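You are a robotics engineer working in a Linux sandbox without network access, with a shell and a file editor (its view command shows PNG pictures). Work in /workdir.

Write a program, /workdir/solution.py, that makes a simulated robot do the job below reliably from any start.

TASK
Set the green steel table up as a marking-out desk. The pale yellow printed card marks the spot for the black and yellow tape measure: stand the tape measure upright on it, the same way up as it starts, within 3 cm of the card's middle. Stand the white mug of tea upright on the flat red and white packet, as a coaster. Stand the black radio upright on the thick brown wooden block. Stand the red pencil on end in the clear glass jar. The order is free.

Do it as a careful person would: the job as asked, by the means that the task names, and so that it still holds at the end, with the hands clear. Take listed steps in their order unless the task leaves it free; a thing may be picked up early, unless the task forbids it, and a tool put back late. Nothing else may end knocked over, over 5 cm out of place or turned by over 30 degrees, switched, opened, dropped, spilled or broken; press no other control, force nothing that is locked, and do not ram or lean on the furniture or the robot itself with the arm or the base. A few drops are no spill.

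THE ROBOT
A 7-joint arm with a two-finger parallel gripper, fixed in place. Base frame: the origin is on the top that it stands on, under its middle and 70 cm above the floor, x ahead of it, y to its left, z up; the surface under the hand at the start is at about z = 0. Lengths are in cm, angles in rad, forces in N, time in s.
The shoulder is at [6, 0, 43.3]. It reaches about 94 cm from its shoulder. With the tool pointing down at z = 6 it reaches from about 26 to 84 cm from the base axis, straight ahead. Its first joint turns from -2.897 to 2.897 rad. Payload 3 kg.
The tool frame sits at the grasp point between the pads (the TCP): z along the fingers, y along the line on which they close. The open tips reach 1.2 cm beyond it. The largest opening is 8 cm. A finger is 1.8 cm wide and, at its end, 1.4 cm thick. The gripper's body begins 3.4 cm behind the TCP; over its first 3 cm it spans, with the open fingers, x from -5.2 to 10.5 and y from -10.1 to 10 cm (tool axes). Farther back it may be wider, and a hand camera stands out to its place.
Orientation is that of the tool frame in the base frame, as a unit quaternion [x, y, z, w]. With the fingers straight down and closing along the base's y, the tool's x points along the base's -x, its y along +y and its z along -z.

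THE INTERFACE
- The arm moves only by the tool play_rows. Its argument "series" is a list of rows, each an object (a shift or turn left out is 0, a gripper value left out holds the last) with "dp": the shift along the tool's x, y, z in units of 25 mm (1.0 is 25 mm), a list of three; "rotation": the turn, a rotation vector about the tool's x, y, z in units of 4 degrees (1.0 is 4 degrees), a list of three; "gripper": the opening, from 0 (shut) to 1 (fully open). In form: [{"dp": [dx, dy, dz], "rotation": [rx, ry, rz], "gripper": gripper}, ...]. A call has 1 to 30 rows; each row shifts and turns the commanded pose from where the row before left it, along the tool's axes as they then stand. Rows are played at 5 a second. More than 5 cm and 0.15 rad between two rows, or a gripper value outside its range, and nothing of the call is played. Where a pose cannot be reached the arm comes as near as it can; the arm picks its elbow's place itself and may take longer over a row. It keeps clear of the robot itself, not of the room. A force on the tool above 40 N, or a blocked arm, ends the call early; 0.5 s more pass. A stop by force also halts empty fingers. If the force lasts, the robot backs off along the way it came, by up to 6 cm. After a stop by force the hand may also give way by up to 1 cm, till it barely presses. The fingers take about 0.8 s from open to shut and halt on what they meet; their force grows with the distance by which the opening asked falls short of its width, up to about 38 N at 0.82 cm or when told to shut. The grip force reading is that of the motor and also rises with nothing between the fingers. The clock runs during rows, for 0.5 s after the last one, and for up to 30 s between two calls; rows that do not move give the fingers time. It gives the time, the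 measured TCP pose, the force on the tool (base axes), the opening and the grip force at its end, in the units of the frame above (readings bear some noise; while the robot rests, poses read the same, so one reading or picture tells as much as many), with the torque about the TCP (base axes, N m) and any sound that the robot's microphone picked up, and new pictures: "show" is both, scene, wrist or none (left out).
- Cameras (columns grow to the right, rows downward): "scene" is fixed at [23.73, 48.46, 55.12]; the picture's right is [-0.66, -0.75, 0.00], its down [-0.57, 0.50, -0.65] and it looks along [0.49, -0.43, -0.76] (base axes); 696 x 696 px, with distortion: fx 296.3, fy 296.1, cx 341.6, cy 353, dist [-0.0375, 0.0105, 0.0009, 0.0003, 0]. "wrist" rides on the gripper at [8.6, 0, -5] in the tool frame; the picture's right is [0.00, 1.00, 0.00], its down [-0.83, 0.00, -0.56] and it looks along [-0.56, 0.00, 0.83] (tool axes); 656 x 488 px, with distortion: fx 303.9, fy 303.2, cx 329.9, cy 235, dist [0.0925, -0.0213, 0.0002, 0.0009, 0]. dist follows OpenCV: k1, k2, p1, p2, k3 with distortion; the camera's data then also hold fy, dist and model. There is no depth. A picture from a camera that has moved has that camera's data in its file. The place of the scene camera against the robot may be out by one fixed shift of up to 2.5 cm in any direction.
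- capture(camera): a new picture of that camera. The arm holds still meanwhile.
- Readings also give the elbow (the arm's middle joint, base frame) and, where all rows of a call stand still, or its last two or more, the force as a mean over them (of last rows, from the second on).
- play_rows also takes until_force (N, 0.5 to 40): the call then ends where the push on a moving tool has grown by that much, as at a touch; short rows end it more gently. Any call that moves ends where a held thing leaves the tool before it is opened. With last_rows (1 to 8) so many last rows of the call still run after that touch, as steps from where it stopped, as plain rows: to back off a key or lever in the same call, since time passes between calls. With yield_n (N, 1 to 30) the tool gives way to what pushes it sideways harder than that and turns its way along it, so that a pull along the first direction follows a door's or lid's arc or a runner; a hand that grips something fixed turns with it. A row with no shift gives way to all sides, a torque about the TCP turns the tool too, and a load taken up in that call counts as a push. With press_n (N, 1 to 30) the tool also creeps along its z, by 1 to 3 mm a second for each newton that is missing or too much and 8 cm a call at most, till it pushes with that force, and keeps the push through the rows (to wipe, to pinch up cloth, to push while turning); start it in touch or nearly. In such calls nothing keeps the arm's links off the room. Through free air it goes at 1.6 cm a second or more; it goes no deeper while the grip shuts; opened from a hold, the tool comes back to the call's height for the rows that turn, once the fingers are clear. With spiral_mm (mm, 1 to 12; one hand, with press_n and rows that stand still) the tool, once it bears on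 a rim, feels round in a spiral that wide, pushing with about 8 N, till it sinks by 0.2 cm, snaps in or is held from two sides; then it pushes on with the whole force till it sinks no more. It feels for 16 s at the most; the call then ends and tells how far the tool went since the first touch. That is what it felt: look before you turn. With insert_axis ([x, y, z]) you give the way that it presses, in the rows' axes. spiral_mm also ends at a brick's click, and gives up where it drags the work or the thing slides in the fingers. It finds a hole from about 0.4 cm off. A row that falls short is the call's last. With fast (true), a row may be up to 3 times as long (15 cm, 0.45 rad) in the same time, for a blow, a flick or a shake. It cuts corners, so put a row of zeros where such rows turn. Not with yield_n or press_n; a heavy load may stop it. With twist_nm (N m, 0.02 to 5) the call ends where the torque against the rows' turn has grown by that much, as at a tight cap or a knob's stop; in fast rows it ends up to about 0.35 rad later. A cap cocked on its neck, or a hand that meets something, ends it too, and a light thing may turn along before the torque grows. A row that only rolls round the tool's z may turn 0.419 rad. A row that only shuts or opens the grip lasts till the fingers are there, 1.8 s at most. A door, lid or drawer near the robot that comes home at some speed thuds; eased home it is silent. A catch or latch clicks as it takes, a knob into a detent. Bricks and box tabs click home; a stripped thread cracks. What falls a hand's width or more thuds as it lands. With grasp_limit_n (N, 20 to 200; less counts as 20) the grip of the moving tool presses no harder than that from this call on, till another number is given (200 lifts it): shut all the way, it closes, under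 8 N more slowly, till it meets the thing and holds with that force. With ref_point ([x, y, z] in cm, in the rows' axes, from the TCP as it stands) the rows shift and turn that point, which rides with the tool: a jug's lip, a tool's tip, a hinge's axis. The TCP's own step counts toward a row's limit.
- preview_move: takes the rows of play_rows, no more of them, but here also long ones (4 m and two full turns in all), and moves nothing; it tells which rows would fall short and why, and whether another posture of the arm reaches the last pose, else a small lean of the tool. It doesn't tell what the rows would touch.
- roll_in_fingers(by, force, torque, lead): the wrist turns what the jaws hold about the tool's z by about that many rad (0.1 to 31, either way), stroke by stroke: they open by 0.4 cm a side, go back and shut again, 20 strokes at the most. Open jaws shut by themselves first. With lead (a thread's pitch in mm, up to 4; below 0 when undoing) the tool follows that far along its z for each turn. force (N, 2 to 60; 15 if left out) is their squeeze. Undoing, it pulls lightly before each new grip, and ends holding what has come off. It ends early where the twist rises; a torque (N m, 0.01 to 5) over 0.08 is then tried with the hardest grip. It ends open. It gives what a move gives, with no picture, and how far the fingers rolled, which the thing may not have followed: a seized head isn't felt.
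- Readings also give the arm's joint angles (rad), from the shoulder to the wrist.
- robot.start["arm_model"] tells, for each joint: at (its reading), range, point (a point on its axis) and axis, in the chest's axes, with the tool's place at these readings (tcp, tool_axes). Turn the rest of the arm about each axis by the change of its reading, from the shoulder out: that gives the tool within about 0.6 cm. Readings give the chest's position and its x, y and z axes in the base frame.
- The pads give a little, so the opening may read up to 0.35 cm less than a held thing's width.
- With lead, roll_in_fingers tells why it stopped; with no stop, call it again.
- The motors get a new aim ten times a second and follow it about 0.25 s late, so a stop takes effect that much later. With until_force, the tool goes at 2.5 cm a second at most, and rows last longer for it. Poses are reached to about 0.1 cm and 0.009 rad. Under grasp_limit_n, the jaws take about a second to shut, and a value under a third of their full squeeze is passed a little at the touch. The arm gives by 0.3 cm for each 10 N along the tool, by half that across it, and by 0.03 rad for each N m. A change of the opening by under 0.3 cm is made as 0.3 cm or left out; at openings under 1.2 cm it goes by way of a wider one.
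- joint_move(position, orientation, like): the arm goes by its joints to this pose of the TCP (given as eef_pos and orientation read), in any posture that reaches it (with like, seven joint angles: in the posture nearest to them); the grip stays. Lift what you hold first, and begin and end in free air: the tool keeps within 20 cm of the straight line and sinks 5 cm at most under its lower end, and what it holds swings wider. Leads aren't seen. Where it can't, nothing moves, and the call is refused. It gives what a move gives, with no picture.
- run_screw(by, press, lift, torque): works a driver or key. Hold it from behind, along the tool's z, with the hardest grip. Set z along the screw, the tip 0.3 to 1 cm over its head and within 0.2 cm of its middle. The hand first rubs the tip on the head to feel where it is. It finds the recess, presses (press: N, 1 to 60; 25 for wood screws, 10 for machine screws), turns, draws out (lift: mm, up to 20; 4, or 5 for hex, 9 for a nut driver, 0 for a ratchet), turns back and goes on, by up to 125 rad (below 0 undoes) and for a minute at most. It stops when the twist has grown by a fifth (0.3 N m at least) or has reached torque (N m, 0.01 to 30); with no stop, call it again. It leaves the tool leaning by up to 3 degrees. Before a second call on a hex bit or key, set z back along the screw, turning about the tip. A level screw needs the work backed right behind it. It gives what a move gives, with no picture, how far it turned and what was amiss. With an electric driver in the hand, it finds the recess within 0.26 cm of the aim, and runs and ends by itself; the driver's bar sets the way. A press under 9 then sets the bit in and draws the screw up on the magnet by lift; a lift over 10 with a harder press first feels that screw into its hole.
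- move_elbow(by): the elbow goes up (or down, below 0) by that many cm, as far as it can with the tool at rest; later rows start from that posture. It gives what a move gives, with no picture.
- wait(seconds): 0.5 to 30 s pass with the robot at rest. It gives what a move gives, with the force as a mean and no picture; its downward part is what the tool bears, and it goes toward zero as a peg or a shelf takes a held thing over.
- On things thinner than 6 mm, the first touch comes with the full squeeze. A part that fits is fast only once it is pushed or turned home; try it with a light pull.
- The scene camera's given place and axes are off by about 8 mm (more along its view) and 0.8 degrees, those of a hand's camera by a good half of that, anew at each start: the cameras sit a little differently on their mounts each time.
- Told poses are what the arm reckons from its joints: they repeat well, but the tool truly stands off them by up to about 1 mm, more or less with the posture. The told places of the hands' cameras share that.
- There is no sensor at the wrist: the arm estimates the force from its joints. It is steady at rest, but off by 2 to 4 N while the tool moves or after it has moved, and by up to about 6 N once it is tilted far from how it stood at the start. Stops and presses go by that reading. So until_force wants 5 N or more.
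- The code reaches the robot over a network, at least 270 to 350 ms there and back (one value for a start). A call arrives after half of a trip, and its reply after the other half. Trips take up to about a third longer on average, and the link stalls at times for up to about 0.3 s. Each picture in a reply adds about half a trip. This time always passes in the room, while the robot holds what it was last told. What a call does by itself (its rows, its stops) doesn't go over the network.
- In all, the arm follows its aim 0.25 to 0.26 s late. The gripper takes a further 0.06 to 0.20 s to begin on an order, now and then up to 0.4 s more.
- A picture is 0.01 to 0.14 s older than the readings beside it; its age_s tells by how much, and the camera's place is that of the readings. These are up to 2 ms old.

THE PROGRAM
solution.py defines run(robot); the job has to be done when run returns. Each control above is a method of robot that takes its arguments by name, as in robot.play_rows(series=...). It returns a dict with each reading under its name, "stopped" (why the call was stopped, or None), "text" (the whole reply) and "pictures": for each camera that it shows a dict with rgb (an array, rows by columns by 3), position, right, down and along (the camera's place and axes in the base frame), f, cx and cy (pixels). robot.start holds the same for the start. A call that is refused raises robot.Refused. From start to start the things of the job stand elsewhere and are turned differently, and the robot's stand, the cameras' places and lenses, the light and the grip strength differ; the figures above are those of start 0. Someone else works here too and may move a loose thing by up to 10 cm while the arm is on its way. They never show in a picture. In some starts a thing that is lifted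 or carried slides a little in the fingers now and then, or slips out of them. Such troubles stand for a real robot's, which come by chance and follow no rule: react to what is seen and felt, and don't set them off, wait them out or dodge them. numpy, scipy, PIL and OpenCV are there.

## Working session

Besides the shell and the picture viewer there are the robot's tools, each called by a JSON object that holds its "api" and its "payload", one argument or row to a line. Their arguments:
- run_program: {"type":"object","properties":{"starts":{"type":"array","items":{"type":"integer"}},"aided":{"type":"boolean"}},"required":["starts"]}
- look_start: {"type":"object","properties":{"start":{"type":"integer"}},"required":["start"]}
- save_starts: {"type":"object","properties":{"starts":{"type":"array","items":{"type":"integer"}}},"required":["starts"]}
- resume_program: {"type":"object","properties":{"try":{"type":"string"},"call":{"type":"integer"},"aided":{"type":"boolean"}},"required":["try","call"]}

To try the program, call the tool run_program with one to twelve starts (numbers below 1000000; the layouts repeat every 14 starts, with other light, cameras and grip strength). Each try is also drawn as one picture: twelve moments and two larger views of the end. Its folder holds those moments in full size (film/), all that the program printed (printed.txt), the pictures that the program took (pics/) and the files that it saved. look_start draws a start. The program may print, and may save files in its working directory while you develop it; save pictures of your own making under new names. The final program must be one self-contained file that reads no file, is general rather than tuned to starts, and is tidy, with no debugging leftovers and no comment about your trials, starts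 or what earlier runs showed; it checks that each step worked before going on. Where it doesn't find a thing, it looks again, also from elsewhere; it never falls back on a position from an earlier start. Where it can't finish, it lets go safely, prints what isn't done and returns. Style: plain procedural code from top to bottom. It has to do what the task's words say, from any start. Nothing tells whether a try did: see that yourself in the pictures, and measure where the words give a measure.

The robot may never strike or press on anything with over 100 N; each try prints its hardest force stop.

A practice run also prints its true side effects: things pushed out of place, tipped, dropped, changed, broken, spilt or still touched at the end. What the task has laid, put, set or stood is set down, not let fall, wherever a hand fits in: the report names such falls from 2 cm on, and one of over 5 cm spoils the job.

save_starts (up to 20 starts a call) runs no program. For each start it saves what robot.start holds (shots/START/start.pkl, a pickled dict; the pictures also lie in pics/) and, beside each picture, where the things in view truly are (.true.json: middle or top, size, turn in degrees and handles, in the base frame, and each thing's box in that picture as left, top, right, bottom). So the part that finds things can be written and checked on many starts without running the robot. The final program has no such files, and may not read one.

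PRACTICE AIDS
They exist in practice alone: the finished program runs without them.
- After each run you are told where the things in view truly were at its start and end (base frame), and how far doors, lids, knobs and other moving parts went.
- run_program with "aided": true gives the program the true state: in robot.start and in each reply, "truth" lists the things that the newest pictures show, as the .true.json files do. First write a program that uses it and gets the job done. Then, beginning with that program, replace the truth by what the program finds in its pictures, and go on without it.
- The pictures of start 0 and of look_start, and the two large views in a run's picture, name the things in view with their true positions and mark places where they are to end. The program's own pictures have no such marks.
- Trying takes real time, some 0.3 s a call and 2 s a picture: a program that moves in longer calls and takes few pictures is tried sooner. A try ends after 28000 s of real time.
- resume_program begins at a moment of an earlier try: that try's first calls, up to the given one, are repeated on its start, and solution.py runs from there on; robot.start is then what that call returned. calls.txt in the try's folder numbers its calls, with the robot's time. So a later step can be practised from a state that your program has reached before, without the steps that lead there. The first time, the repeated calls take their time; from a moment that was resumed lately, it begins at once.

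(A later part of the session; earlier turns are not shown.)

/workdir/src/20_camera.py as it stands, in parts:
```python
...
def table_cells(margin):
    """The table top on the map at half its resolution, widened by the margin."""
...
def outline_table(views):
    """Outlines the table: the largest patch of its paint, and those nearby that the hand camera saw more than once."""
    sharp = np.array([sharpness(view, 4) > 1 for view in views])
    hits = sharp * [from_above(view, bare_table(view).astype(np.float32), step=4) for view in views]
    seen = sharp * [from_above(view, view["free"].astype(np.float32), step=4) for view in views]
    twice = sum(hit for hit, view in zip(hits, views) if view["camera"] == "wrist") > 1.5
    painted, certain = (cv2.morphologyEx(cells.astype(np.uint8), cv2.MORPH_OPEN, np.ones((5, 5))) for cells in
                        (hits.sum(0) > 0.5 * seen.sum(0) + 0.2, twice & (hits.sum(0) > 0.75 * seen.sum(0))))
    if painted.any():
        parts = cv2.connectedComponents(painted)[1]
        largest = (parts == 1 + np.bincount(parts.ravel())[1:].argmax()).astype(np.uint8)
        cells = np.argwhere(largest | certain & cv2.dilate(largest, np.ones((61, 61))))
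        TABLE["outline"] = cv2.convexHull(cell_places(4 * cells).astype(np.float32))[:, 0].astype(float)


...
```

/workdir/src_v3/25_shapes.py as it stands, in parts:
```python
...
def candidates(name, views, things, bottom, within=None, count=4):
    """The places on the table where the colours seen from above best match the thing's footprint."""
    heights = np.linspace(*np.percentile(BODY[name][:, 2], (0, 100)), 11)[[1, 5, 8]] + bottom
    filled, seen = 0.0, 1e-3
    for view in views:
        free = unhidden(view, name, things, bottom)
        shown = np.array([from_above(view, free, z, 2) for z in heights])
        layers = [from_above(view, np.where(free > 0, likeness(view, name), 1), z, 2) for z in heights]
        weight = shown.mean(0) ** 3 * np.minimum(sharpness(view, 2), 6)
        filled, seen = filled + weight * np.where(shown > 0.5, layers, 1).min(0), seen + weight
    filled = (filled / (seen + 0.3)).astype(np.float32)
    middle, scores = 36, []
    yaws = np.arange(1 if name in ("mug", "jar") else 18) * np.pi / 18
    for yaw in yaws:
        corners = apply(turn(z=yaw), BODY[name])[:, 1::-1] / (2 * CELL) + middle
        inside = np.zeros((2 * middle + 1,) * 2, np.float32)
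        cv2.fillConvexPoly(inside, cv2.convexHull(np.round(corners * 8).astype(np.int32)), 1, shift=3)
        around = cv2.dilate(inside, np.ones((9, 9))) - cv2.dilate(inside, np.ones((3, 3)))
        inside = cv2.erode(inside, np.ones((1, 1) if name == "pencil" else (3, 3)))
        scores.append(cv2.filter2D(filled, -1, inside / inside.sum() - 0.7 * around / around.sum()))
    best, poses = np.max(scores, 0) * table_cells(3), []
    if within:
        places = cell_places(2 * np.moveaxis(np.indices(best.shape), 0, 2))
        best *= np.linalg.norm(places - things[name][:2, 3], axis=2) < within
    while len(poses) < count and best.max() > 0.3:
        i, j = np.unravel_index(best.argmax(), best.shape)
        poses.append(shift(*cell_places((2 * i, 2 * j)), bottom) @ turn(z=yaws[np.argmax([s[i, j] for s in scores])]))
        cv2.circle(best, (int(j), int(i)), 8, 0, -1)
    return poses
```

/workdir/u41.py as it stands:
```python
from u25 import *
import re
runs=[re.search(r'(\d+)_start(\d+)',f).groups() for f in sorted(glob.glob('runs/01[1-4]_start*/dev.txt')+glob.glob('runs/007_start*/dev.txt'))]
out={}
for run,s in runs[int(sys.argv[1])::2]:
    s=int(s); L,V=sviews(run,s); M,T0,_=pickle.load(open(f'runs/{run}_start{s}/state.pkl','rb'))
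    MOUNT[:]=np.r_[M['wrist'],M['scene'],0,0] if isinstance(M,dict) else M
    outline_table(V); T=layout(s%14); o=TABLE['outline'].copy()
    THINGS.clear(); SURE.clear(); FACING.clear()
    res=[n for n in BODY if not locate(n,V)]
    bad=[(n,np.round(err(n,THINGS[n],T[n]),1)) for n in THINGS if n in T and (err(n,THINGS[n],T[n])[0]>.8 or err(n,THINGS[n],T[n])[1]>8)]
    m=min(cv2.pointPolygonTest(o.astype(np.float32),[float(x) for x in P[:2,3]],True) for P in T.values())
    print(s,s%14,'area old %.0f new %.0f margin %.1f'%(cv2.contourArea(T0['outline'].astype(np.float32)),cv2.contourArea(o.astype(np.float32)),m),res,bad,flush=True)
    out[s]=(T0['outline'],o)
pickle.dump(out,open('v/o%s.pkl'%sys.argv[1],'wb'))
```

View /workdir/v/a.png

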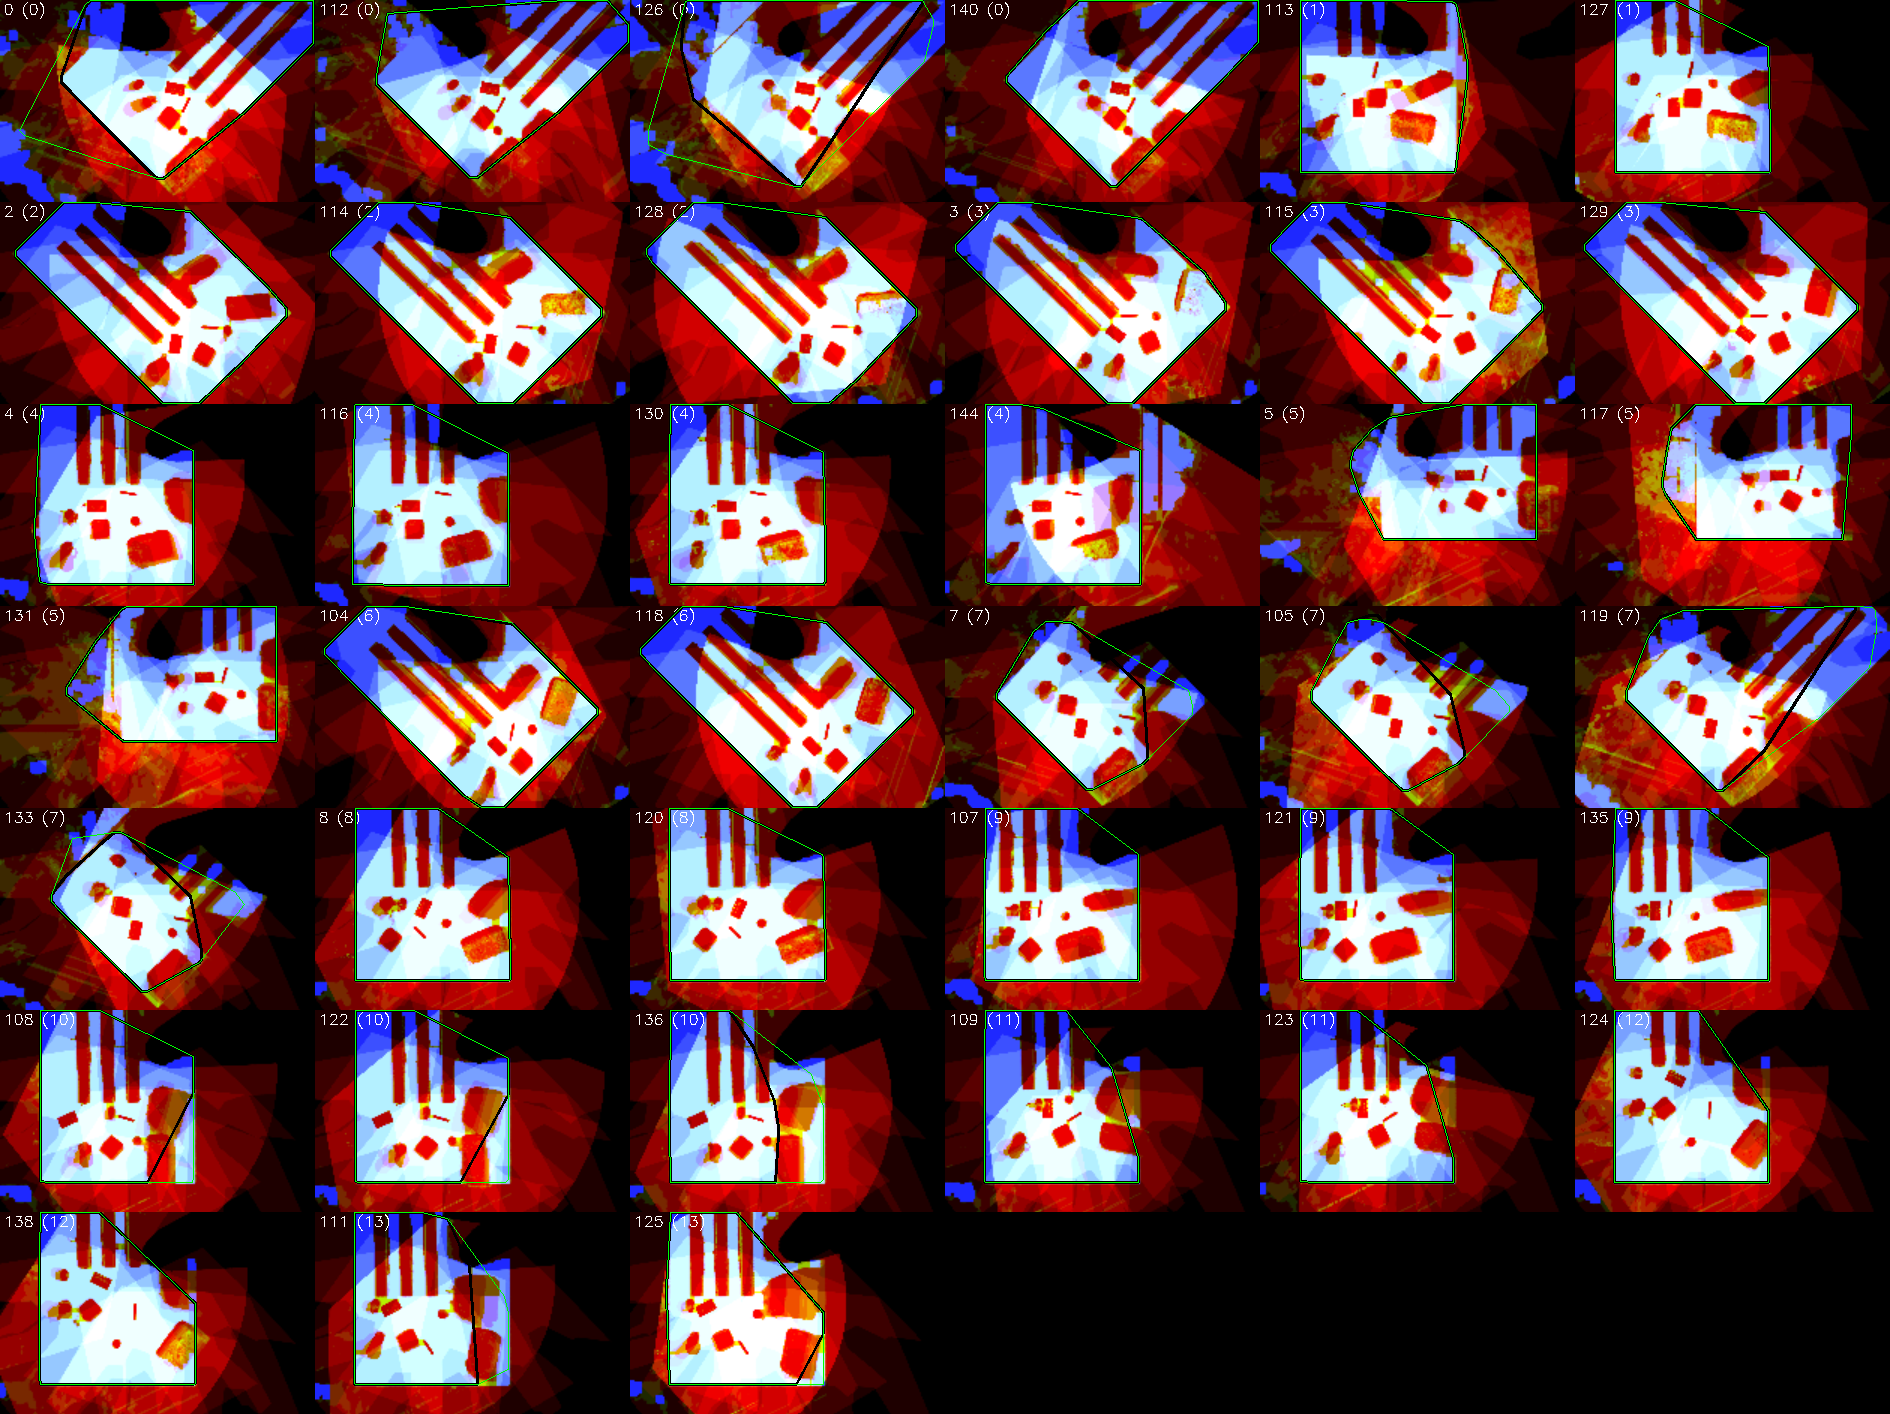

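```bash
cd /workdir && sed -i 's/np.ones((61, 61))/np.ones((41, 41))/' src/20_camera.py && python - <<'E'
p='src/25_shapes.py'; s=open(p).read()
s=s.replace("np.max(scores, 0) * table_cells(3), []","np.max(scores, 0) * table_cells(11 if name in (\"radio\", \"block\") else 3), []")
open(p,'w').write(s)
E
export OMP_NUM_THREADS=1; (python u41.py 0 > v/o0.txt 2>&1 &  python u41.py 1 > v/o1.txt 2>&1; wait); cat v/o0.txt v/o1.txt | sort -n -k2 | awk '{printf "%s | ", $0} END {print ""}' | sed 's/area old//g; s/\[\] \[\]//g'; cat src/30_arm.py src/40_plan.py
```

```text
0 0  13276 new 13286 margin 0.1  | 112 0  12760 new 12786 margin -1.1  | 126 0  12430 new 14200 margin 3.6  | 140 0  12763 new 12763 margin 4.0  | 113 1  12318 new 12318 margin 13.1  | 127 1  10810 new 10810 margin 13.1 ['card'] [] | 114 2  14446 new 14446 margin 12.0  | 128 2  14516 new 14516 margin 12.0 [] [('tape', array([ 0.3, 13.5]))] | 2 2  14692 new 14692 margin 12.0  | 115 3  14362 new 14362 margin 11.3  | 129 3  14405 new 14400 margin 11.8  | 3 3  14282 new 14282 margin 11.3  | 116 4  11461 new 11461 margin 11.9 [] [('mug', array([1.1, 1. ]))] | 130 4  11370 new 11370 margin 12.4  | 144 4  11230 new 11230 margin 12.9 [] [('tape', array([0.2, 9.5]))] | 4 4  11521 new 11521 margin 11.9  | 117 5  10426 new 10428 margin 0.3  | 131 5  11020 new 11020 margin 3.1  | 5 5  9948 new 9948 margin 3.1  | 104 6  14274 new 14304 margin 15.3 ['card'] [] | 118 6  14191 new 14191 margin 15.3  | 105 7  7109 new 8002 margin 6.5  | 119 7  11208 new 13079 margin 2.1  | 133 7  6289 new 7581 margin 5.2  | 7 7  7164 new 8174 margin 5.8  | 120 8  10867 new 10867 margin 16.8  | 8 8  11000 new 11000 margin 16.8  | 107 9  11174 new 11174 margin 16.1  | 121 9  11136 new 11136 margin 15.8  | 135 9  11236 new 11236 margin 17.4  | 108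 10  9821 new 10531 margin 17.2  | 122 10  9778 new 10488 margin 16.6  | 136 10  7302 new 9426 margin 12.5  | 109 11  10038 new 10038 margin 6.7  | 123 11  9650 new 9650 margin 6.6  | 124 12  10270 new 10270 margin 1.7  | 138 12  9992 new 9992 margin 2.1  | 111 13  8728 new 10222 margin 14.2  | 125 13  9690 new 9996 margin 15.3  | 
# ---------------------------------------------------------------------------
# The arm's kinematics and its room to move
# ---------------------------------------------------------------------------

ARM = {}

# Each thing's bulk in its own frame: (round, middle, half size).
SOLIDS = {
    "card": [(False, (0, 0, 0.05), (6.35, 3.8, 0.05))],
    "packet": [(False, (0, 0, 1.25), (5.5, 5.5, 1.25))],
    "block": [(False, (0, 0, 3), (14, 7, 3))],
    "jar": [(True, (0, 0, 4.5), (3.5, 3.5, 4.5))],
    "pencil": [(False, (0, 0, 0.4), (5.5, 0.65, 0.4))],
    "tape": [(False, (0, 0, 2.2), (3.6, 1.7, 2.2)), (False, (0, 0, 5.5), (2.4, 1.7, 1.2))],
    "mug": [(True, (0, 0, 4.75), (4.0, 4.0, 4.75)), (False, (5.8, 0, 5.3), (1.8, 0.8, 3.2))],
    "radio": [(False, (0, 0, 7.9), (13, 4.4, 7.9)), (False, (0, 0, 17.4), (9.6, 0.7, 1.7)),
              (False, (0, 0, 5.6), (12, 6, 1.5))],
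}
STAND = [(False, (-2.5, 3.5, 5), (18, 18.5, 5.3)), (True, (6, 0, 25), (9, 9, 25)),
         (True, (-16, 16.5, 50), (5, 5, 50))]

PALM = np.vstack([
    lattice((-2.2, 0, 2.2), np.linspace(-10.1, 10.1, 9), (-3.4,)),
    lattice((-3.2, 3.2), np.linspace(-10.1, 10.1, 7), (-6.5, -10)),
    lattice((-5.2,), (-3, 0, 3), (-3.4, -6.5, -10)),
    lattice((5.5, 8, 10.5), (-2.6, 0, 2.6), (-3.4,)),
    lattice((7, 11), (-2.6, 2.6), (-6.5,)),
])


def finger_points(gap):
    half = np.vstack([lattice((-0.9, 0.9), (gap / 2, gap / 2 + 1.4), (1.2, -0.6)),
                      lattice((-1, 1), (gap / 2 + 0.6, gap / 2 + 2.6), (-2.4,))])
    return np.vstack([half, half * (1, -1, 1)])


def solid_points(name):
    """Points over the outside of a thing, in its own frame."""
    points = []
    for is_round, middle, half in SOLIDS[name]:
        steps = [np.linspace(-h, h, int(np.ceil(h / 1.6)) + 1) for h in half]
        if is_round:
            part = np.vstack([ring(half[0], z, 12) for z in steps[2]])
        else:
            part = lattice(*steps)
            part = part[(np.abs(part) > np.array(half) - 1e-6).any(1)]
        points.append(part + middle)
    return np.vstack(points)


SURFACE = {name: solid_points(name) for name in SOLIDS}


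def feet(name):
    return SURFACE[name][SURFACE[name][:, 2] < 5]


def solid_distance(points, solids, pose):
    local = (points - pose[:3, 3]) @ pose[:3, :3]
    nearest = np.full(points.shape[:-1], 50.0)
    for is_round, middle, half in solids:
        out = np.abs(local - middle)
        if is_round:
            out = np.stack([np.hypot(out[..., 0], out[..., 1]) - half[0], out[..., 2] - half[2]], -1)
        else:
            out = out - half
        nearest = np.minimum(nearest, np.linalg.norm(np.maximum(out, 0), axis=-1) + np.minimum(out.max(-1), 0))
    return nearest


def room_distance(points, things, skip=()):
    """How far points are from the stand, the clutter on the table and the things."""
    nearest = np.minimum(solid_distance(points, STAND, np.eye(4)), clutter_distance(points))
    for name, pose in things.items():
        if name not in skip:
            nearest = np.minimum(nearest, solid_distance(points, SOLIDS[name], pose))
    return nearest


def load_arm(start):
    model = start["arm_model"]
    chest = np.eye(4)
    chest[:3, :3] = np.array(start["chest axes"], float).T
    chest[:3, 3] = start["chest position"]
    tool = np.eye(4)
    tool[:3, :3] = Rotation.from_matrix(np.array(model["tool_axes"], float).T).as_matrix()
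    tool[:3, 3] = model["tcp"]
    axes = np.array(model["axis"], float) @ chest[:3, :3].T
    axes /= np.linalg.norm(axes, axis=1, keepdims=True)
    ARM.update(at=np.array(model["at"], float), range=np.array(model["range"], float), axes=axes,
               points=apply(chest, model["point"]), tool=chest @ tool,
               cross=np.array([np.cross(np.eye(3), axis) for axis in axes]))
    ARM["shoulder"] = ARM["points"][1]
    upper, fore = ARM["points"][3] - ARM["shoulder"], ARM["points"][4] - ARM["points"][3]
    ARM["span"] = np.linalg.norm(upper) + np.linalg.norm(fore)


def forward(joints):
    """Tool poses, joint points and joint axes for rows of joint angles."""
    count = len(joints)
    link = np.tile(np.eye(4), (count, 1, 1))
    points, axes = np.empty((count, 7, 3)), np.empty((count, 7, 3))
    for i in range(7):
        axes[:, i] = link[:, :3, :3] @ ARM["axes"][i]
        points[:, i] = link[:, :3, :3] @ ARM["points"][i] + link[:, :3, 3]
        angle, cross = (joints[:, i] - ARM["at"][i])[:, None, None], ARM["cross"][i]
        step = np.tile(np.eye(4), (count, 1, 1))
        step[:, :3, :3] += np.sin(angle) * cross + (1 - np.cos(angle)) * (cross @ cross)
        step[:, :3, 3] = ARM["points"][i] - step[:, :3, :3] @ ARM["points"][i]
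        link = link @ step
    return link @ ARM["tool"], points, axes


def azimuth(poses):
    return np.arctan2(poses[..., 1, 3] - ARM["shoulder"][1], poses[..., 0, 3] - ARM["shoulder"][0])


def radius(poses):
    return np.linalg.norm(poses[..., :2, 3] - ARM["shoulder"][:2], axis=-1)


def inverse(poses, joints=None, rounds=40):
    """Joint angles, with the elbow up, for tool poses; and whether they reach them."""
    low, high = ARM["range"][:, 0] + 0.04, ARM["range"][:, 1] - 0.04
    low[3] = 0.5
    if joints is None:
        middle = ARM["range"][6].mean()
        joints = np.tile([0, 0.5, 0, 1.8, 0, 0.9, 0], (len(poses), 1))
        joints[:, 0] = azimuth(poses)
        joints[:, 6] = middle + wrap(azimuth(poses) - heading(poses, 1) + np.pi / 2 - middle)
    for step in range(rounds + 1):
        joints = np.clip(joints, low, high)
        tool, points, axes = forward(joints)
        spin = np.einsum("nij,nj->ni", tool[:, :3, :3], rotation_between(tool, poses))
        error = np.hstack([poses[:, :3, 3] - tool[:, :3, 3], 25 * spin])
        if step == rounds:
            return joints, np.linalg.norm(error, axis=1) < 0.12
        jacobian = np.concatenate([np.cross(axes, tool[:, None, :3, 3] - points), 25 * axes], 2)
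        pull = np.zeros_like(joints)
        if step < rounds - 5:
            pull[:, 2], pull[:, 4] = -0.3 * joints[:, 2], -0.03 * joints[:, 4]
        error -= np.einsum("nij,ni->nj", jacobian, pull)
        normal = np.swapaxes(jacobian, 1, 2) @ jacobian + 0.6 * np.eye(6)
        change = pull + (jacobian @ np.linalg.solve(normal, error[..., None]))[..., 0]
        joints = joints + change / np.maximum(1, np.abs(change).max(1, keepdims=True) / 0.35)


def arm_balls(joints):
    """Middles and radii of balls that cover the wrist and the forearm."""
    tool, points, axes = forward(joints)
    tcp, along, elbow, wrist = tool[:, :3, 3], tool[:, :3, 2], points[:, 3], points[:, 4]
    middles = [tcp - 13 * along, tcp - 19 * along, tcp - 25 * along, (tcp - 21 * along + wrist) / 2, wrist,
               wrist + 8 * axes[:, 5], wrist + 7 * axes[:, 5] - 9 * axes[:, 4],
               wrist + 4 * axes[:, 5] - 18 * axes[:, 4], wrist - 27 * axes[:, 4], elbow]
    return np.stack(middles, 1), np.array([5.2, 5.5, 5.5, 6, 6, 6, 5.5, 6.5, 7, 9])


def strain(joints):
    """A cost that grows toward the joints' limits and toward a stretched arm."""
    margin = np.minimum(joints - ARM["range"][:, 0], ARM["range"][:, 1] - joints)
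    return (12 * (np.maximum(0.45 - margin, 0) ** 2).sum(1) + 6 * np.maximum(1.1 - joints[:, 3], 0) ** 2
            + 0.1 * joints[:, 4] ** 2)


def clearance(poses, joints, things, name, grasps=None, target=None):
    """The least room round the hand and the arm, and round the held thing if grasps are given."""
    others = {key: pose for key, pose in things.items() if key not in (name, "card")}
    palm, (middles, radii) = apply(poses, PALM), arm_balls(joints)
    middles, radii = middles[:, :-2], radii[:-2] + 0.5
    rooms = [room_distance(palm, others), palm[..., 2], room_distance(middles, others) - radii, middles[..., 2] - radii,
             room_distance(apply(poses, finger_points(OPENING[name])), others) + 0.4]
    if grasps is not None:
        # A thing that stands close by something may stay that close while it leaves.
        held, resting = apply(poses @ np.linalg.inv(grasps), SURFACE[name]), apply(things[name], SURFACE[name])
        leaving = np.maximum(1 - np.linalg.norm((held - resting)[..., :2], axis=-1) / 4, 0)
        allowance = np.maximum(1.5 - room_distance(resting, others, (target,)), 0)
        rooms.append(room_distance(held, others, (target,)) + leaving * allowance)
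    elif name in things:
        rooms += [3 * solid_distance(palm, SOLIDS[name], things[name]) - 1,
                  solid_distance(middles, SOLIDS[name], things[name]) - radii]
    return np.hstack(rooms).min(1)
# ---------------------------------------------------------------------------
# Choosing grasps, places and the ways between them
# ---------------------------------------------------------------------------

TARGET = {"mug": "packet", "tape": "card", "pencil": "jar", "radio": "block"}
TOP = {"block": 6.0, "packet": 2.5, "card": 0.1, "jar": 0.4}
OPENING = {"radio": 3.6, "mug": 3.2, "tape": 6.2, "pencil": 3.6}
HOVER = 9.0
STATION_HEIGHT = 40.0
LEAST_ROOM = 0.5

# Things are carried low, so that a slip does little harm; each has a cost per cm of way and cm of further height.
LOW = 1.5
FALL_COST = {"mug": 0.03, "tape": 0.03, "pencil": 0.004, "radio": 0.002}
SHARES = np.linspace(0, 1, 17)


def degrees(first, last, step):
    return np.radians(np.arange(first, last + 1, step))


def tip_depth(tilt):
    """How far the fingertips reach below the TCP when the tool tilts about the line on which they close."""
    return 1.2 * np.cos(tilt) + 0.9 * abs(np.sin(tilt))


def grasp_choices(name):
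    """Tool poses in the thing's frame, each with a cost."""
    choices = []
    if name == "tape":
        # Fingers that come a little askew turn it straight as they shut.
        for flip, skew, pitch in product((0, np.pi), degrees(-24, 24, 8), degrees(-55, 55, 5)):
            grasp = shift(z=3.2) @ turn(z=flip + skew) @ DOWN @ turn(y=pitch) @ shift(z=-1.3)
            choices.append((grasp, abs(pitch) + 10 * abs(skew)))
    elif name == "radio":
        # Where there is room the fingers shut under the bar, which then hangs on them; else they pinch it.
        for along, flip, pitch, roll in product((0, -1.5, 1.5), (0, np.pi), degrees(-5, 10, 5), degrees(-15, 15, 5)):
            depth = 2.6 - tip_depth(pitch) - 2.4 * abs(roll)
            grasp = shift(along, 0, 18.4) @ turn(z=flip) @ turn(x=roll) @ shift(z=-depth) @ DOWN @ turn(y=pitch)
            choices.append((grasp, abs(along) + 3 * abs(pitch) + 14 * abs(roll)))
        for flip, pitch, roll in product((0, np.pi), degrees(-10, 20, 5), degrees(-30, 30, 10)):
            grasp = shift(z=18.4) @ turn(z=flip) @ turn(x=roll) @ DOWN @ turn(y=pitch) @ shift(z=0.3 - abs(pitch))
            choices.append((grasp, 16 + 2 * abs(pitch) + 5 * abs(roll)))
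    elif name == "mug":
        for spot, flip, pitch in product(degrees(45, 315, 15), (0, np.pi), degrees(-40, 40, 10)):
            grasp = turn(z=spot) @ shift(3.75, 0, 9.5) @ turn(z=np.pi / 2 + flip) @ DOWN
            depth = 2.3 - 2.1 * abs(pitch)
            choices.append((grasp @ shift(-0.3 * pitch, 0, depth) @ turn(y=pitch), 4 * abs(pitch)))
    elif name == "pencil":
        for end, flip, lean in product((0, np.pi), (0, np.pi), degrees(0, 35, 5)):
            grasp = turn(z=end) @ shift(4.4 + np.sin(lean), 0, tip_depth(lean) + 0.17) @ turn(y=lean) @ turn(z=flip) @ DOWN
            choices.append((grasp, end / 2 + 3 * abs(lean - 0.3)))
    return choices


def slide_choices(name):
    """Holds by which a thing can be slid out of a tight spot: the mug's handle, or shut fingertips on the pencil."""
    choices = []
    if name == "mug":
        for flip, lean, back in product((0, np.pi), degrees(30, 80, 5), (0, 0.4, 0.8)):
            grasp = shift(7.2, 0, 6.2) @ turn(y=lean) @ shift(z=back) @ turn(z=flip) @ DOWN
            choices.append((grasp, abs(lean - 0.9) + 2 * back ** 2))
    elif name == "pencil":
        for along, yaw, lean in product((-5.1, -2.5, 0, 2.5, 5.1), degrees(0, 340, 20), degrees(-44, 44, 11)):
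            edge = 1.2 * np.sin(lean) - 0.9 * np.sign(lean) * np.cos(lean)
            grasp = shift(along) @ turn(z=yaw) @ shift(edge, 0, 0.6 + tip_depth(lean)) @ turn(y=lean) @ DOWN
            choices.append((grasp, abs(lean) + 0.1 * abs(along)))
    return choices


def goal_choices(name, target_pose, grasp):
    """Poses in which the thing may end on its target, each with a cost."""
    base = target_pose @ shift(z=TOP[TARGET[name]])
    if name == "radio":
        return [(base @ shift(x, y) @ turn(z=flip + yaw), abs(x) + abs(y) + 12 * abs(yaw))
                for x, y, flip, yaw in product((0, -1.5, 1.5), (0, -1.5, 1.5), (0, np.pi), degrees(-7, 7, 7))
                if not (y and yaw)]
    upright = np.eye(4)
    if name == "pencil":
        upright = shift(z=5.5) @ turn(y=-np.sign(grasp[0, 3]) * np.pi / 2) @ shift(z=-0.4)
    return [(base @ turn(z=yaw) @ upright, 0.0) for yaw in degrees(0, 345, 15)]


def raised(poses, by):
    poses = poses.copy()
    poses[..., 2, 3] += by
    return poses


def backed_off(poses, by):
    """The poses drawn back, half upward and half along the fingers."""
    way = np.array([0, 0, 1.0]) - poses[..., :3, 2]
    poses = poses.copy()
    poses[..., :3, 3] += by * way / np.linalg.norm(way, axis=-1, keepdims=True)
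    return poses


def station(poses):
    """The poses lifted clear of everything and drawn in to an easy reach."""
    scale = np.clip(radius(poses), 42, 66) / radius(poses)
    poses = poses.copy()
    poses[..., :2, 3] = ARM["shoulder"][:2] + (poses[..., :2, 3] - ARM["shoulder"][:2]) * scale[..., None]
    poses[..., 2, 3] = STATION_HEIGHT
    return poses


def way_out(pose):
    """Corners of the empty hand's way from a grasp up to its station."""
    corners = [pose, backed_off(pose, 4.2)]
    for height in (pose[2, 3] + HOVER, 27.0):
        step = max(0.0, height - corners[-1][2, 3])
        corner = backed_off(corners[-1], step)
        inward = 0.4 * step * np.clip((radius(corner) - 70) / 8, 0, 1) * (corner[2, 3] > 18)
        corner[:2, 3] -= inward * (corner[:2, 3] - ARM["shoulder"][:2]) / radius(corner)
        corners.append(corner)
    return corners + [station(corners[-1])]


def line(a, b, shares):
    spin = rotation_between(a, b)
    poses = np.tile(a, (len(shares), 1, 1))
    poses[:, :3, :3] = a[:3, :3] @ Rotation.from_rotvec(np.outer(shares, spin)).as_matrix()
    poses[:, :3, 3] += np.outer(shares, b[:3, 3] - a[:3, 3])
    return poses


def sample(corners, count=3):
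    return np.vstack([line(a, b, np.arange(1, count + 1) / count) for a, b in zip(corners, corners[1:])])


def swing(plan, shares, height):
    """Tool poses along a plan's way round the robot, with the held thing's underside at that height."""
    a, b = plan["start"], plan["place"]
    yaw = plan["yaw"] + wrap(heading(b, 1) - heading(a, 1) - plan["yaw"])
    poses = line(a, turn(z=-yaw) @ b, shares)
    poses[:, :3, :3] = Rotation.from_rotvec(np.outer(shares, (0, 0, yaw))).as_matrix() @ poses[:, :3, :3]
    angle = azimuth(a) + shares * (azimuth(b) - azimuth(a))
    reach = radius(a) + shares * (radius(b) - radius(a))
    poses[:, :2, 3] = ARM["shoulder"][:2] + reach[:, None] * np.stack([np.cos(angle), np.sin(angle)], 1)
    poses[:, :2, 3] += np.outer(np.sin(np.pi * shares), plan["bow"])
    return raised(poses, height - apply(poses @ np.linalg.inv(plan["grasp"]), SURFACE[plan["name"]])[..., 2].min(1))


def bow_round(plan, things):
    """Bends a plan's way round what lies on the table; notes its length, and for how many steps it is over bare table."""
    name, options = plan["name"], []
    way = (plan["place"] - plan["start"])[:2, 3]
    aside = way[::-1] * (1, -1) / max(np.linalg.norm(way), 12.0)
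    poses = swing(dict(plan, bow=np.zeros(2)), SHARES, 0.0)
    shadow = apply(poses @ np.linalg.inv(plan["grasp"]), feet(name)) * (1, 1, 0)
    for size in (0, -4, 4, -8, 8, -13, 13, -19, 19):
        bend = np.outer(np.sin(np.pi * SHARES), (*size * aside, 0))
        room = room_distance(shadow + bend[:, None], things, (name,)).min(1)
        places = poses[:, :3, 3] + bend
        reach = np.linalg.norm(places[:, :2] - ARM["shoulder"][:2], axis=1)
        if size == 0 or (reach.max() <= max(reach[0], reach[-1], 76) and reach.min() >= min(reach[0], reach[-1], 34)
                         and all(on_table(place, 6) for place in places[3:-3])):
            clear = np.append(room[1:] > np.clip(room[0] - 0.1, 0.3, 1.5), False).argmin()
            lengths = np.linalg.norm(np.diff(places[:, :2], axis=0), axis=1)
            options.append((lengths[clear:].sum() + 0.35 * abs(size), size, clear, lengths.sum()))
    _, size, clear, length = min(options)
    plan.update(bow=size * aside, clear=clear, length=length)


def rate(poses, things, name, grasps=None, target=None):
    """Joint angles for the poses and their costs, infinite where out of reach or too tight."""
    joints, reached = inverse(poses)
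    cost = np.full(len(poses), np.inf)
    if reached.any():
        room = clearance(poses[reached], joints[reached], things, name, None if grasps is None else grasps[reached], target)
        cost[reached] = np.where(room > LEAST_ROOM, strain(joints[reached]) + 0.8 * np.maximum(2.2 - room, 0) ** 2, np.inf)
    return joints, cost


def follow(paths, joints, things, name, grasps=None, target=None):
    """The room at each pose of the paths (minus infinity where the arm cannot follow), and the joint angles there."""
    rooms, postures = [], []
    for poses in np.swapaxes(paths, 0, 1):
        before = joints
        joints, reached = inverse(poses, joints, 14)
        reached &= np.abs(joints - before).max(1) < 1.0
        rooms.append(np.where(reached, clearance(poses, joints, things, name, grasps, target), -np.inf))
        postures.append(joints)
    return np.stack(rooms, 1), np.stack(postures, 1)


def plan_picks(name, things, choices, batch=16):
    """Yields the grasps that the hand can come down to, in batches, the best first."""
    if choices:
        grasps, costs = (np.array(column) for column in zip(*choices))
        starts = things[name] @ grasps
        joints, cost = rate(starts, things, name)
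        order = [i for i in np.argsort(cost + costs) if np.isfinite(cost[i])]
        for best in (order[k:k + batch] for k in range(0, len(order), batch)):
            rooms, _ = follow(np.array([sample(way_out(starts[i]), 2) for i in best]), joints[best], things, name)
            yield [dict(name=name, grasp=grasps[i], start=starts[i], joints=joints[i], cost=cost[i] + costs[i])
                   for i, room in zip(best, rooms.min(1)) if room > LEAST_ROOM]


def plan_places(picks, things, target, spots, most):
    """The easiest pairs of a pick and a place, on the target or at one of the spots."""
    name = picks[0]["name"]
    plans = [dict(pick, goal=goal, target=target, cost=pick["cost"] + cost) for pick in picks
             for goal, cost in (goal_choices(name, things[target], pick["grasp"]) if target else spots)]
    places = np.array([plan["goal"] @ plan["grasp"] for plan in plans])
    joints, costs = rate(places, things, name, np.array([plan["grasp"] for plan in plans]), target)
    for plan, place, there, cost in zip(plans, places, joints, costs):
        twist = there[6] - plan["joints"][6]
        plan.update(place=place, cost=plan["cost"] + cost + 0.7 * abs(twist),
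                    yaw=azimuth(place) - azimuth(plan["start"]) - twist)
    return sorted((plan for plan in plans if np.isfinite(plan["cost"])), key=lambda plan: plan["cost"])[:most]


def plan_carry(picks, things, target, spots=(), slide=False, most=40):
    """Ways from the picks to their places, the best first: low as far as the table is clear, then stepping up."""
    plans = plan_places(picks, things, target, spots, most) if picks else []
    if not plans:
        return []
    name, good = plans[0]["name"], []
    others = {key: pose for key, pose in things.items() if key != name}
    low = 0.0 if slide else LOW + level_under(name, things[name], things)
    for plan in plans:
        bow_round(plan, things)
    joints, held = (np.array([plan[key] for plan in plans]) for key in ("joints", "grasp"))
    rooms, joints = follow(np.array([swing(plan, SHARES, low) for plan in plans]), joints, things, name, held)
    for plan, room, postures in zip(plans, rooms, joints):
        wanted = LEAST_ROOM if slide else min(room[0] - 0.1, 1.3)
        clear = min(plan["clear"], np.append(room[1:] > wanted, False).argmin()) * (room[0] > LEAST_ROOM)
        plan.update(low=low, step=SHARES[clear], halt=postures[clear] if clear else plan["joints"])
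    if slide:
        return [dict(plan, lift=0.0) for plan in plans if plan["step"] == 1]
    lowest = max(low, LOW + {None: 0.0, "jar": 9.5}.get(target, TOP.get(target, 0.0) + 0.8))
    for lift in lowest + np.array([0, 2.4, 5, 8, 12, 17, 23]):
        costs = [plan["cost"] + (lift - LOW) * FALL_COST[name] * (6 + plan["length"] * (1 - plan["step"])) for plan in plans]
        if not plans or good and good[0]["cost"] < min(costs):
            break
        across = np.array([swing(plan, np.linspace(plan["step"], 1, 13), lift) for plan in plans])
        up = [sample([swing(plan, np.array([plan["step"]]), low)[0] if plan["step"] else plan["start"], way[0]])
              for plan, way in zip(plans, across)]
        down = [sample([way[-1], plan["place"]]) for plan, way in zip(plans, across)]
        out = [sample(way_out(plan["place"]), 2) for plan in plans]
        joints, held = (np.array([plan[key] for plan in plans]) for key in ("halt", "grasp"))
        clear = np.ones(len(plans), bool)
        for paths, setting, margin in ((up, (things, name, held, target), 0.0), (across, (things, name, held), 0.8),
                                       (down, (things, name, held, target), 0.0), (out, (others, name), 0.0)):
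            rooms, postures = follow(np.array(paths), joints, *setting)
            clear, joints = clear & (rooms.min(1) > LEAST_ROOM + margin), postures[:, -1]
        good += [dict(plan, lift=lift, cost=cost) for plan, cost, ok in zip(plans, costs, clear) if ok]
        good.sort(key=lambda plan: plan["cost"])
        plans = [plan for plan, ok in zip(plans, clear) if not ok]
    return good


def plan_job(name, things):
    """Ways to pick the thing up and set it on its target, the best first."""
    plans = []
    for picks in plan_picks(name, things, grasp_choices(name)):
        if plans and picks and plans[0]["cost"] < picks[0]["cost"] + 3.5:
            break
        plans = sorted(plans + plan_carry(picks, things, TARGET[name]), key=lambda plan: plan["cost"])
    return plans


def free_spots(name, things, yaws, most=24):
    """Clear, well reached poses on the table near the thing, each with a cost."""
    here, choices = grounded(things[name]), []
    places = [shift(*step) @ here for step in lattice(*[np.arange(-28, 29, 4)] * 2, (0,))]
    places = [place for place in places if on_table(place[:3, 3], 16 if name == "radio" else 8)]
    for yaw in yaws if places else ():
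        spots = np.array(places) @ turn(z=yaw)
        room = room_distance(apply(spots, feet(name)), things, (name,)).min(1)
        cost = (0.16 * np.linalg.norm(spots[:, :2, 3] - here[:2, 3], axis=1) + 0.3 * np.maximum(8 - room, 0)
                + 0.3 * np.maximum(np.abs(radius(spots) - 58) - 18, 0) + 0.3 * abs(yaw))
        choices += [(spots[i], cost[i]) for i in np.argsort(cost) if room[i] > 1.5][:most // len(yaws) + 4]
    return choices


def plan_detour(name, things):
    """A way to carry or slide a thing to a spot from which its job can be done."""
    for choices, yaws, slide in ((grasp_choices(name), degrees(-90, 90, 45), False), (slide_choices(name), (0.0,), True)):
        picks = next(filter(None, plan_picks(name, things, choices, 8)), [])
        spots, tried = free_spots(name, things, yaws), []
        for plan in plan_carry(picks, things, None, spots, slide, 80) if spots else ():
            if len(tried) < 10 and not any(near(plan["goal"], goal, 5, 0.5) for goal in tried):
                tried.append(plan["goal"])
                if plan_job(name, {**things, name: plan["goal"]}):
                    return [plan]
    return []


def plan_order(todo, things, known):
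    """The cost of the easiest order of the jobs, the pencil early, and that order; known holds what is worked out already."""
    if todo and todo not in known:
        options = []
        for name in todo:
            plans = plan_job(name, things)
            goal = plans[0]["goal"] if plans else goal_choices(name, things[TARGET[name]], shift(1))[0][0]
            cost, rest = plan_order(tuple(other for other in todo if other != name), {**things, name: goal}, known)
            waiting = 0.8 * ("pencil" in rest)
            options.append((cost + waiting + (plans[0]["cost"] if plans else 40), [name, *rest]))
        known[todo] = min(options)
    return known.get(todo, (0.0, []))
```

```bash
cd /workdir && cat src/50_move.py
```

```text
# ---------------------------------------------------------------------------
# Moving
# ---------------------------------------------------------------------------

NOW = {}


def tool_pose(reply):
    pose = shift(*reply["eef_pos"])
    pose[:3, :3] = Rotation.from_quat(reply["orientation"]).as_matrix()
    return pose


def take_note(reply, aim):
    """Keeps a reply and the pose from which the next rows start; true if the tool is where it was sent."""
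    tool = tool_pose(reply)
    arrived = not reply["stopped"] and near(tool, aim, 1.0, 0.08)
    NOW.update(reply=reply, tool=tool, aim=aim if arrived else tool)
    return arrived


def rows_through(poses, start):
    rows = []
    for before, pose in zip([start, *poses], poses):
        rows.append({"dp": ((pose[:3, 3] - before[:3, 3]) @ before[:3, :3] / 2.5).tolist(),
                     "rotation": (np.degrees(rotation_between(before, pose)) / 4).tolist()})
    return rows


def play(robot, poses, gap=None, **options):
    """Moves the tool through the poses; true if it came to the last one without a stop."""
    rows = rows_through(poses, NOW["aim"])
    if gap is not None:
        rows[0]["gripper"] = float(np.clip(gap / 8, 0, 1))
    try:
        reply = robot.play_rows(series=rows, **options)
    except robot.Refused:
        return False
    return take_note(reply, poses[-1])


def eased(path, speed):
    """Pieces of a path, given as a function of its share, each beginning and ending at rest."""
    poses = path(np.linspace(0, 1, 9))
    length = np.linalg.norm(np.diff(poses[:, :3, 3], axis=0), axis=1).max() * 8
    angle = np.linalg.norm(rotation_between(poses[:-1], poses[1:]), axis=1).max() * 8
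    rows = 1.6 * max(length, 33 * angle) / (0.2 * speed)
    count = int(rows // 27) + 1
    steps = np.arange(1, int(rows / count) + 3) / (int(rows / count) + 2)
    return [path((piece + (1 - np.cos(np.pi * steps)) / 2) / count) for piece in range(count)]


def straight(corners, speed):
    return [piece for a, b in zip(corners, corners[1:]) if not np.allclose(a, b, atol=0.003)
            for piece in eased(lambda shares: line(a, b, shares), speed)]


def travel(robot, pieces, gap=None, **options):
    """Plays the pieces of a way in few calls; true if the tool came to its end."""
    calls = []
    for piece in pieces:
        if not calls or len(calls[-1]) + len(piece) > 30:
            calls.append([])
        calls[-1] += list(piece)
    return all(play(robot, poses, gap, **options) for poses in calls)


def go(robot, corners, speed=22.0, gap=None, **options):
    return travel(robot, straight([NOW["aim"], *corners], speed), gap, **options)


def in_reach(robot, poses):
    """Asks the robot whether it can pass through the poses from where it is."""
    try:
        return "short" not in robot.preview_move(series=rows_through(poses, NOW["aim"]))["text"]
    except robot.Refused:
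        return False


def jump(robot, pose, splits=2):
    """Goes by the joints to a pose high over the table, with the elbow up; in stages if need be."""
    joints = inverse(pose[None])[0]
    try:
        reply = robot.joint_move(position=pose[:3, 3].tolist(), like=joints[0].tolist(),
                                 orientation=Rotation.from_matrix(pose[:3, :3]).as_quat().tolist())
    except robot.Refused:
        halfway = station(forward((joints + NOW["reply"]["joint angles"]) / 2)[0][0])
        return splits > 0 and jump(robot, halfway, splits - 1) and jump(robot, pose, splits - 1)
    return take_note(reply, pose)


def rise(robot):
    """Takes the empty hand up to its station."""
    return NOW["tool"][2, 3] > STATION_HEIGHT - 3 or go(robot, way_out(NOW["aim"])[1:])


def feel_down(robot, depth, force):
    """Lowers the tool gently by at most depth; true if it met something."""
    count = min(30, int(np.ceil(depth / 0.15)))
    play(robot, line(NOW["aim"], raised(NOW["aim"], -depth), np.arange(1, count + 1) / count), until_force=force)
    return bool(NOW["reply"]["stopped"])


def set_gap(robot, gap):
    play(robot, [NOW["aim"]] * 3, gap)
    return NOW["reply"]["finger_gap"]
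```

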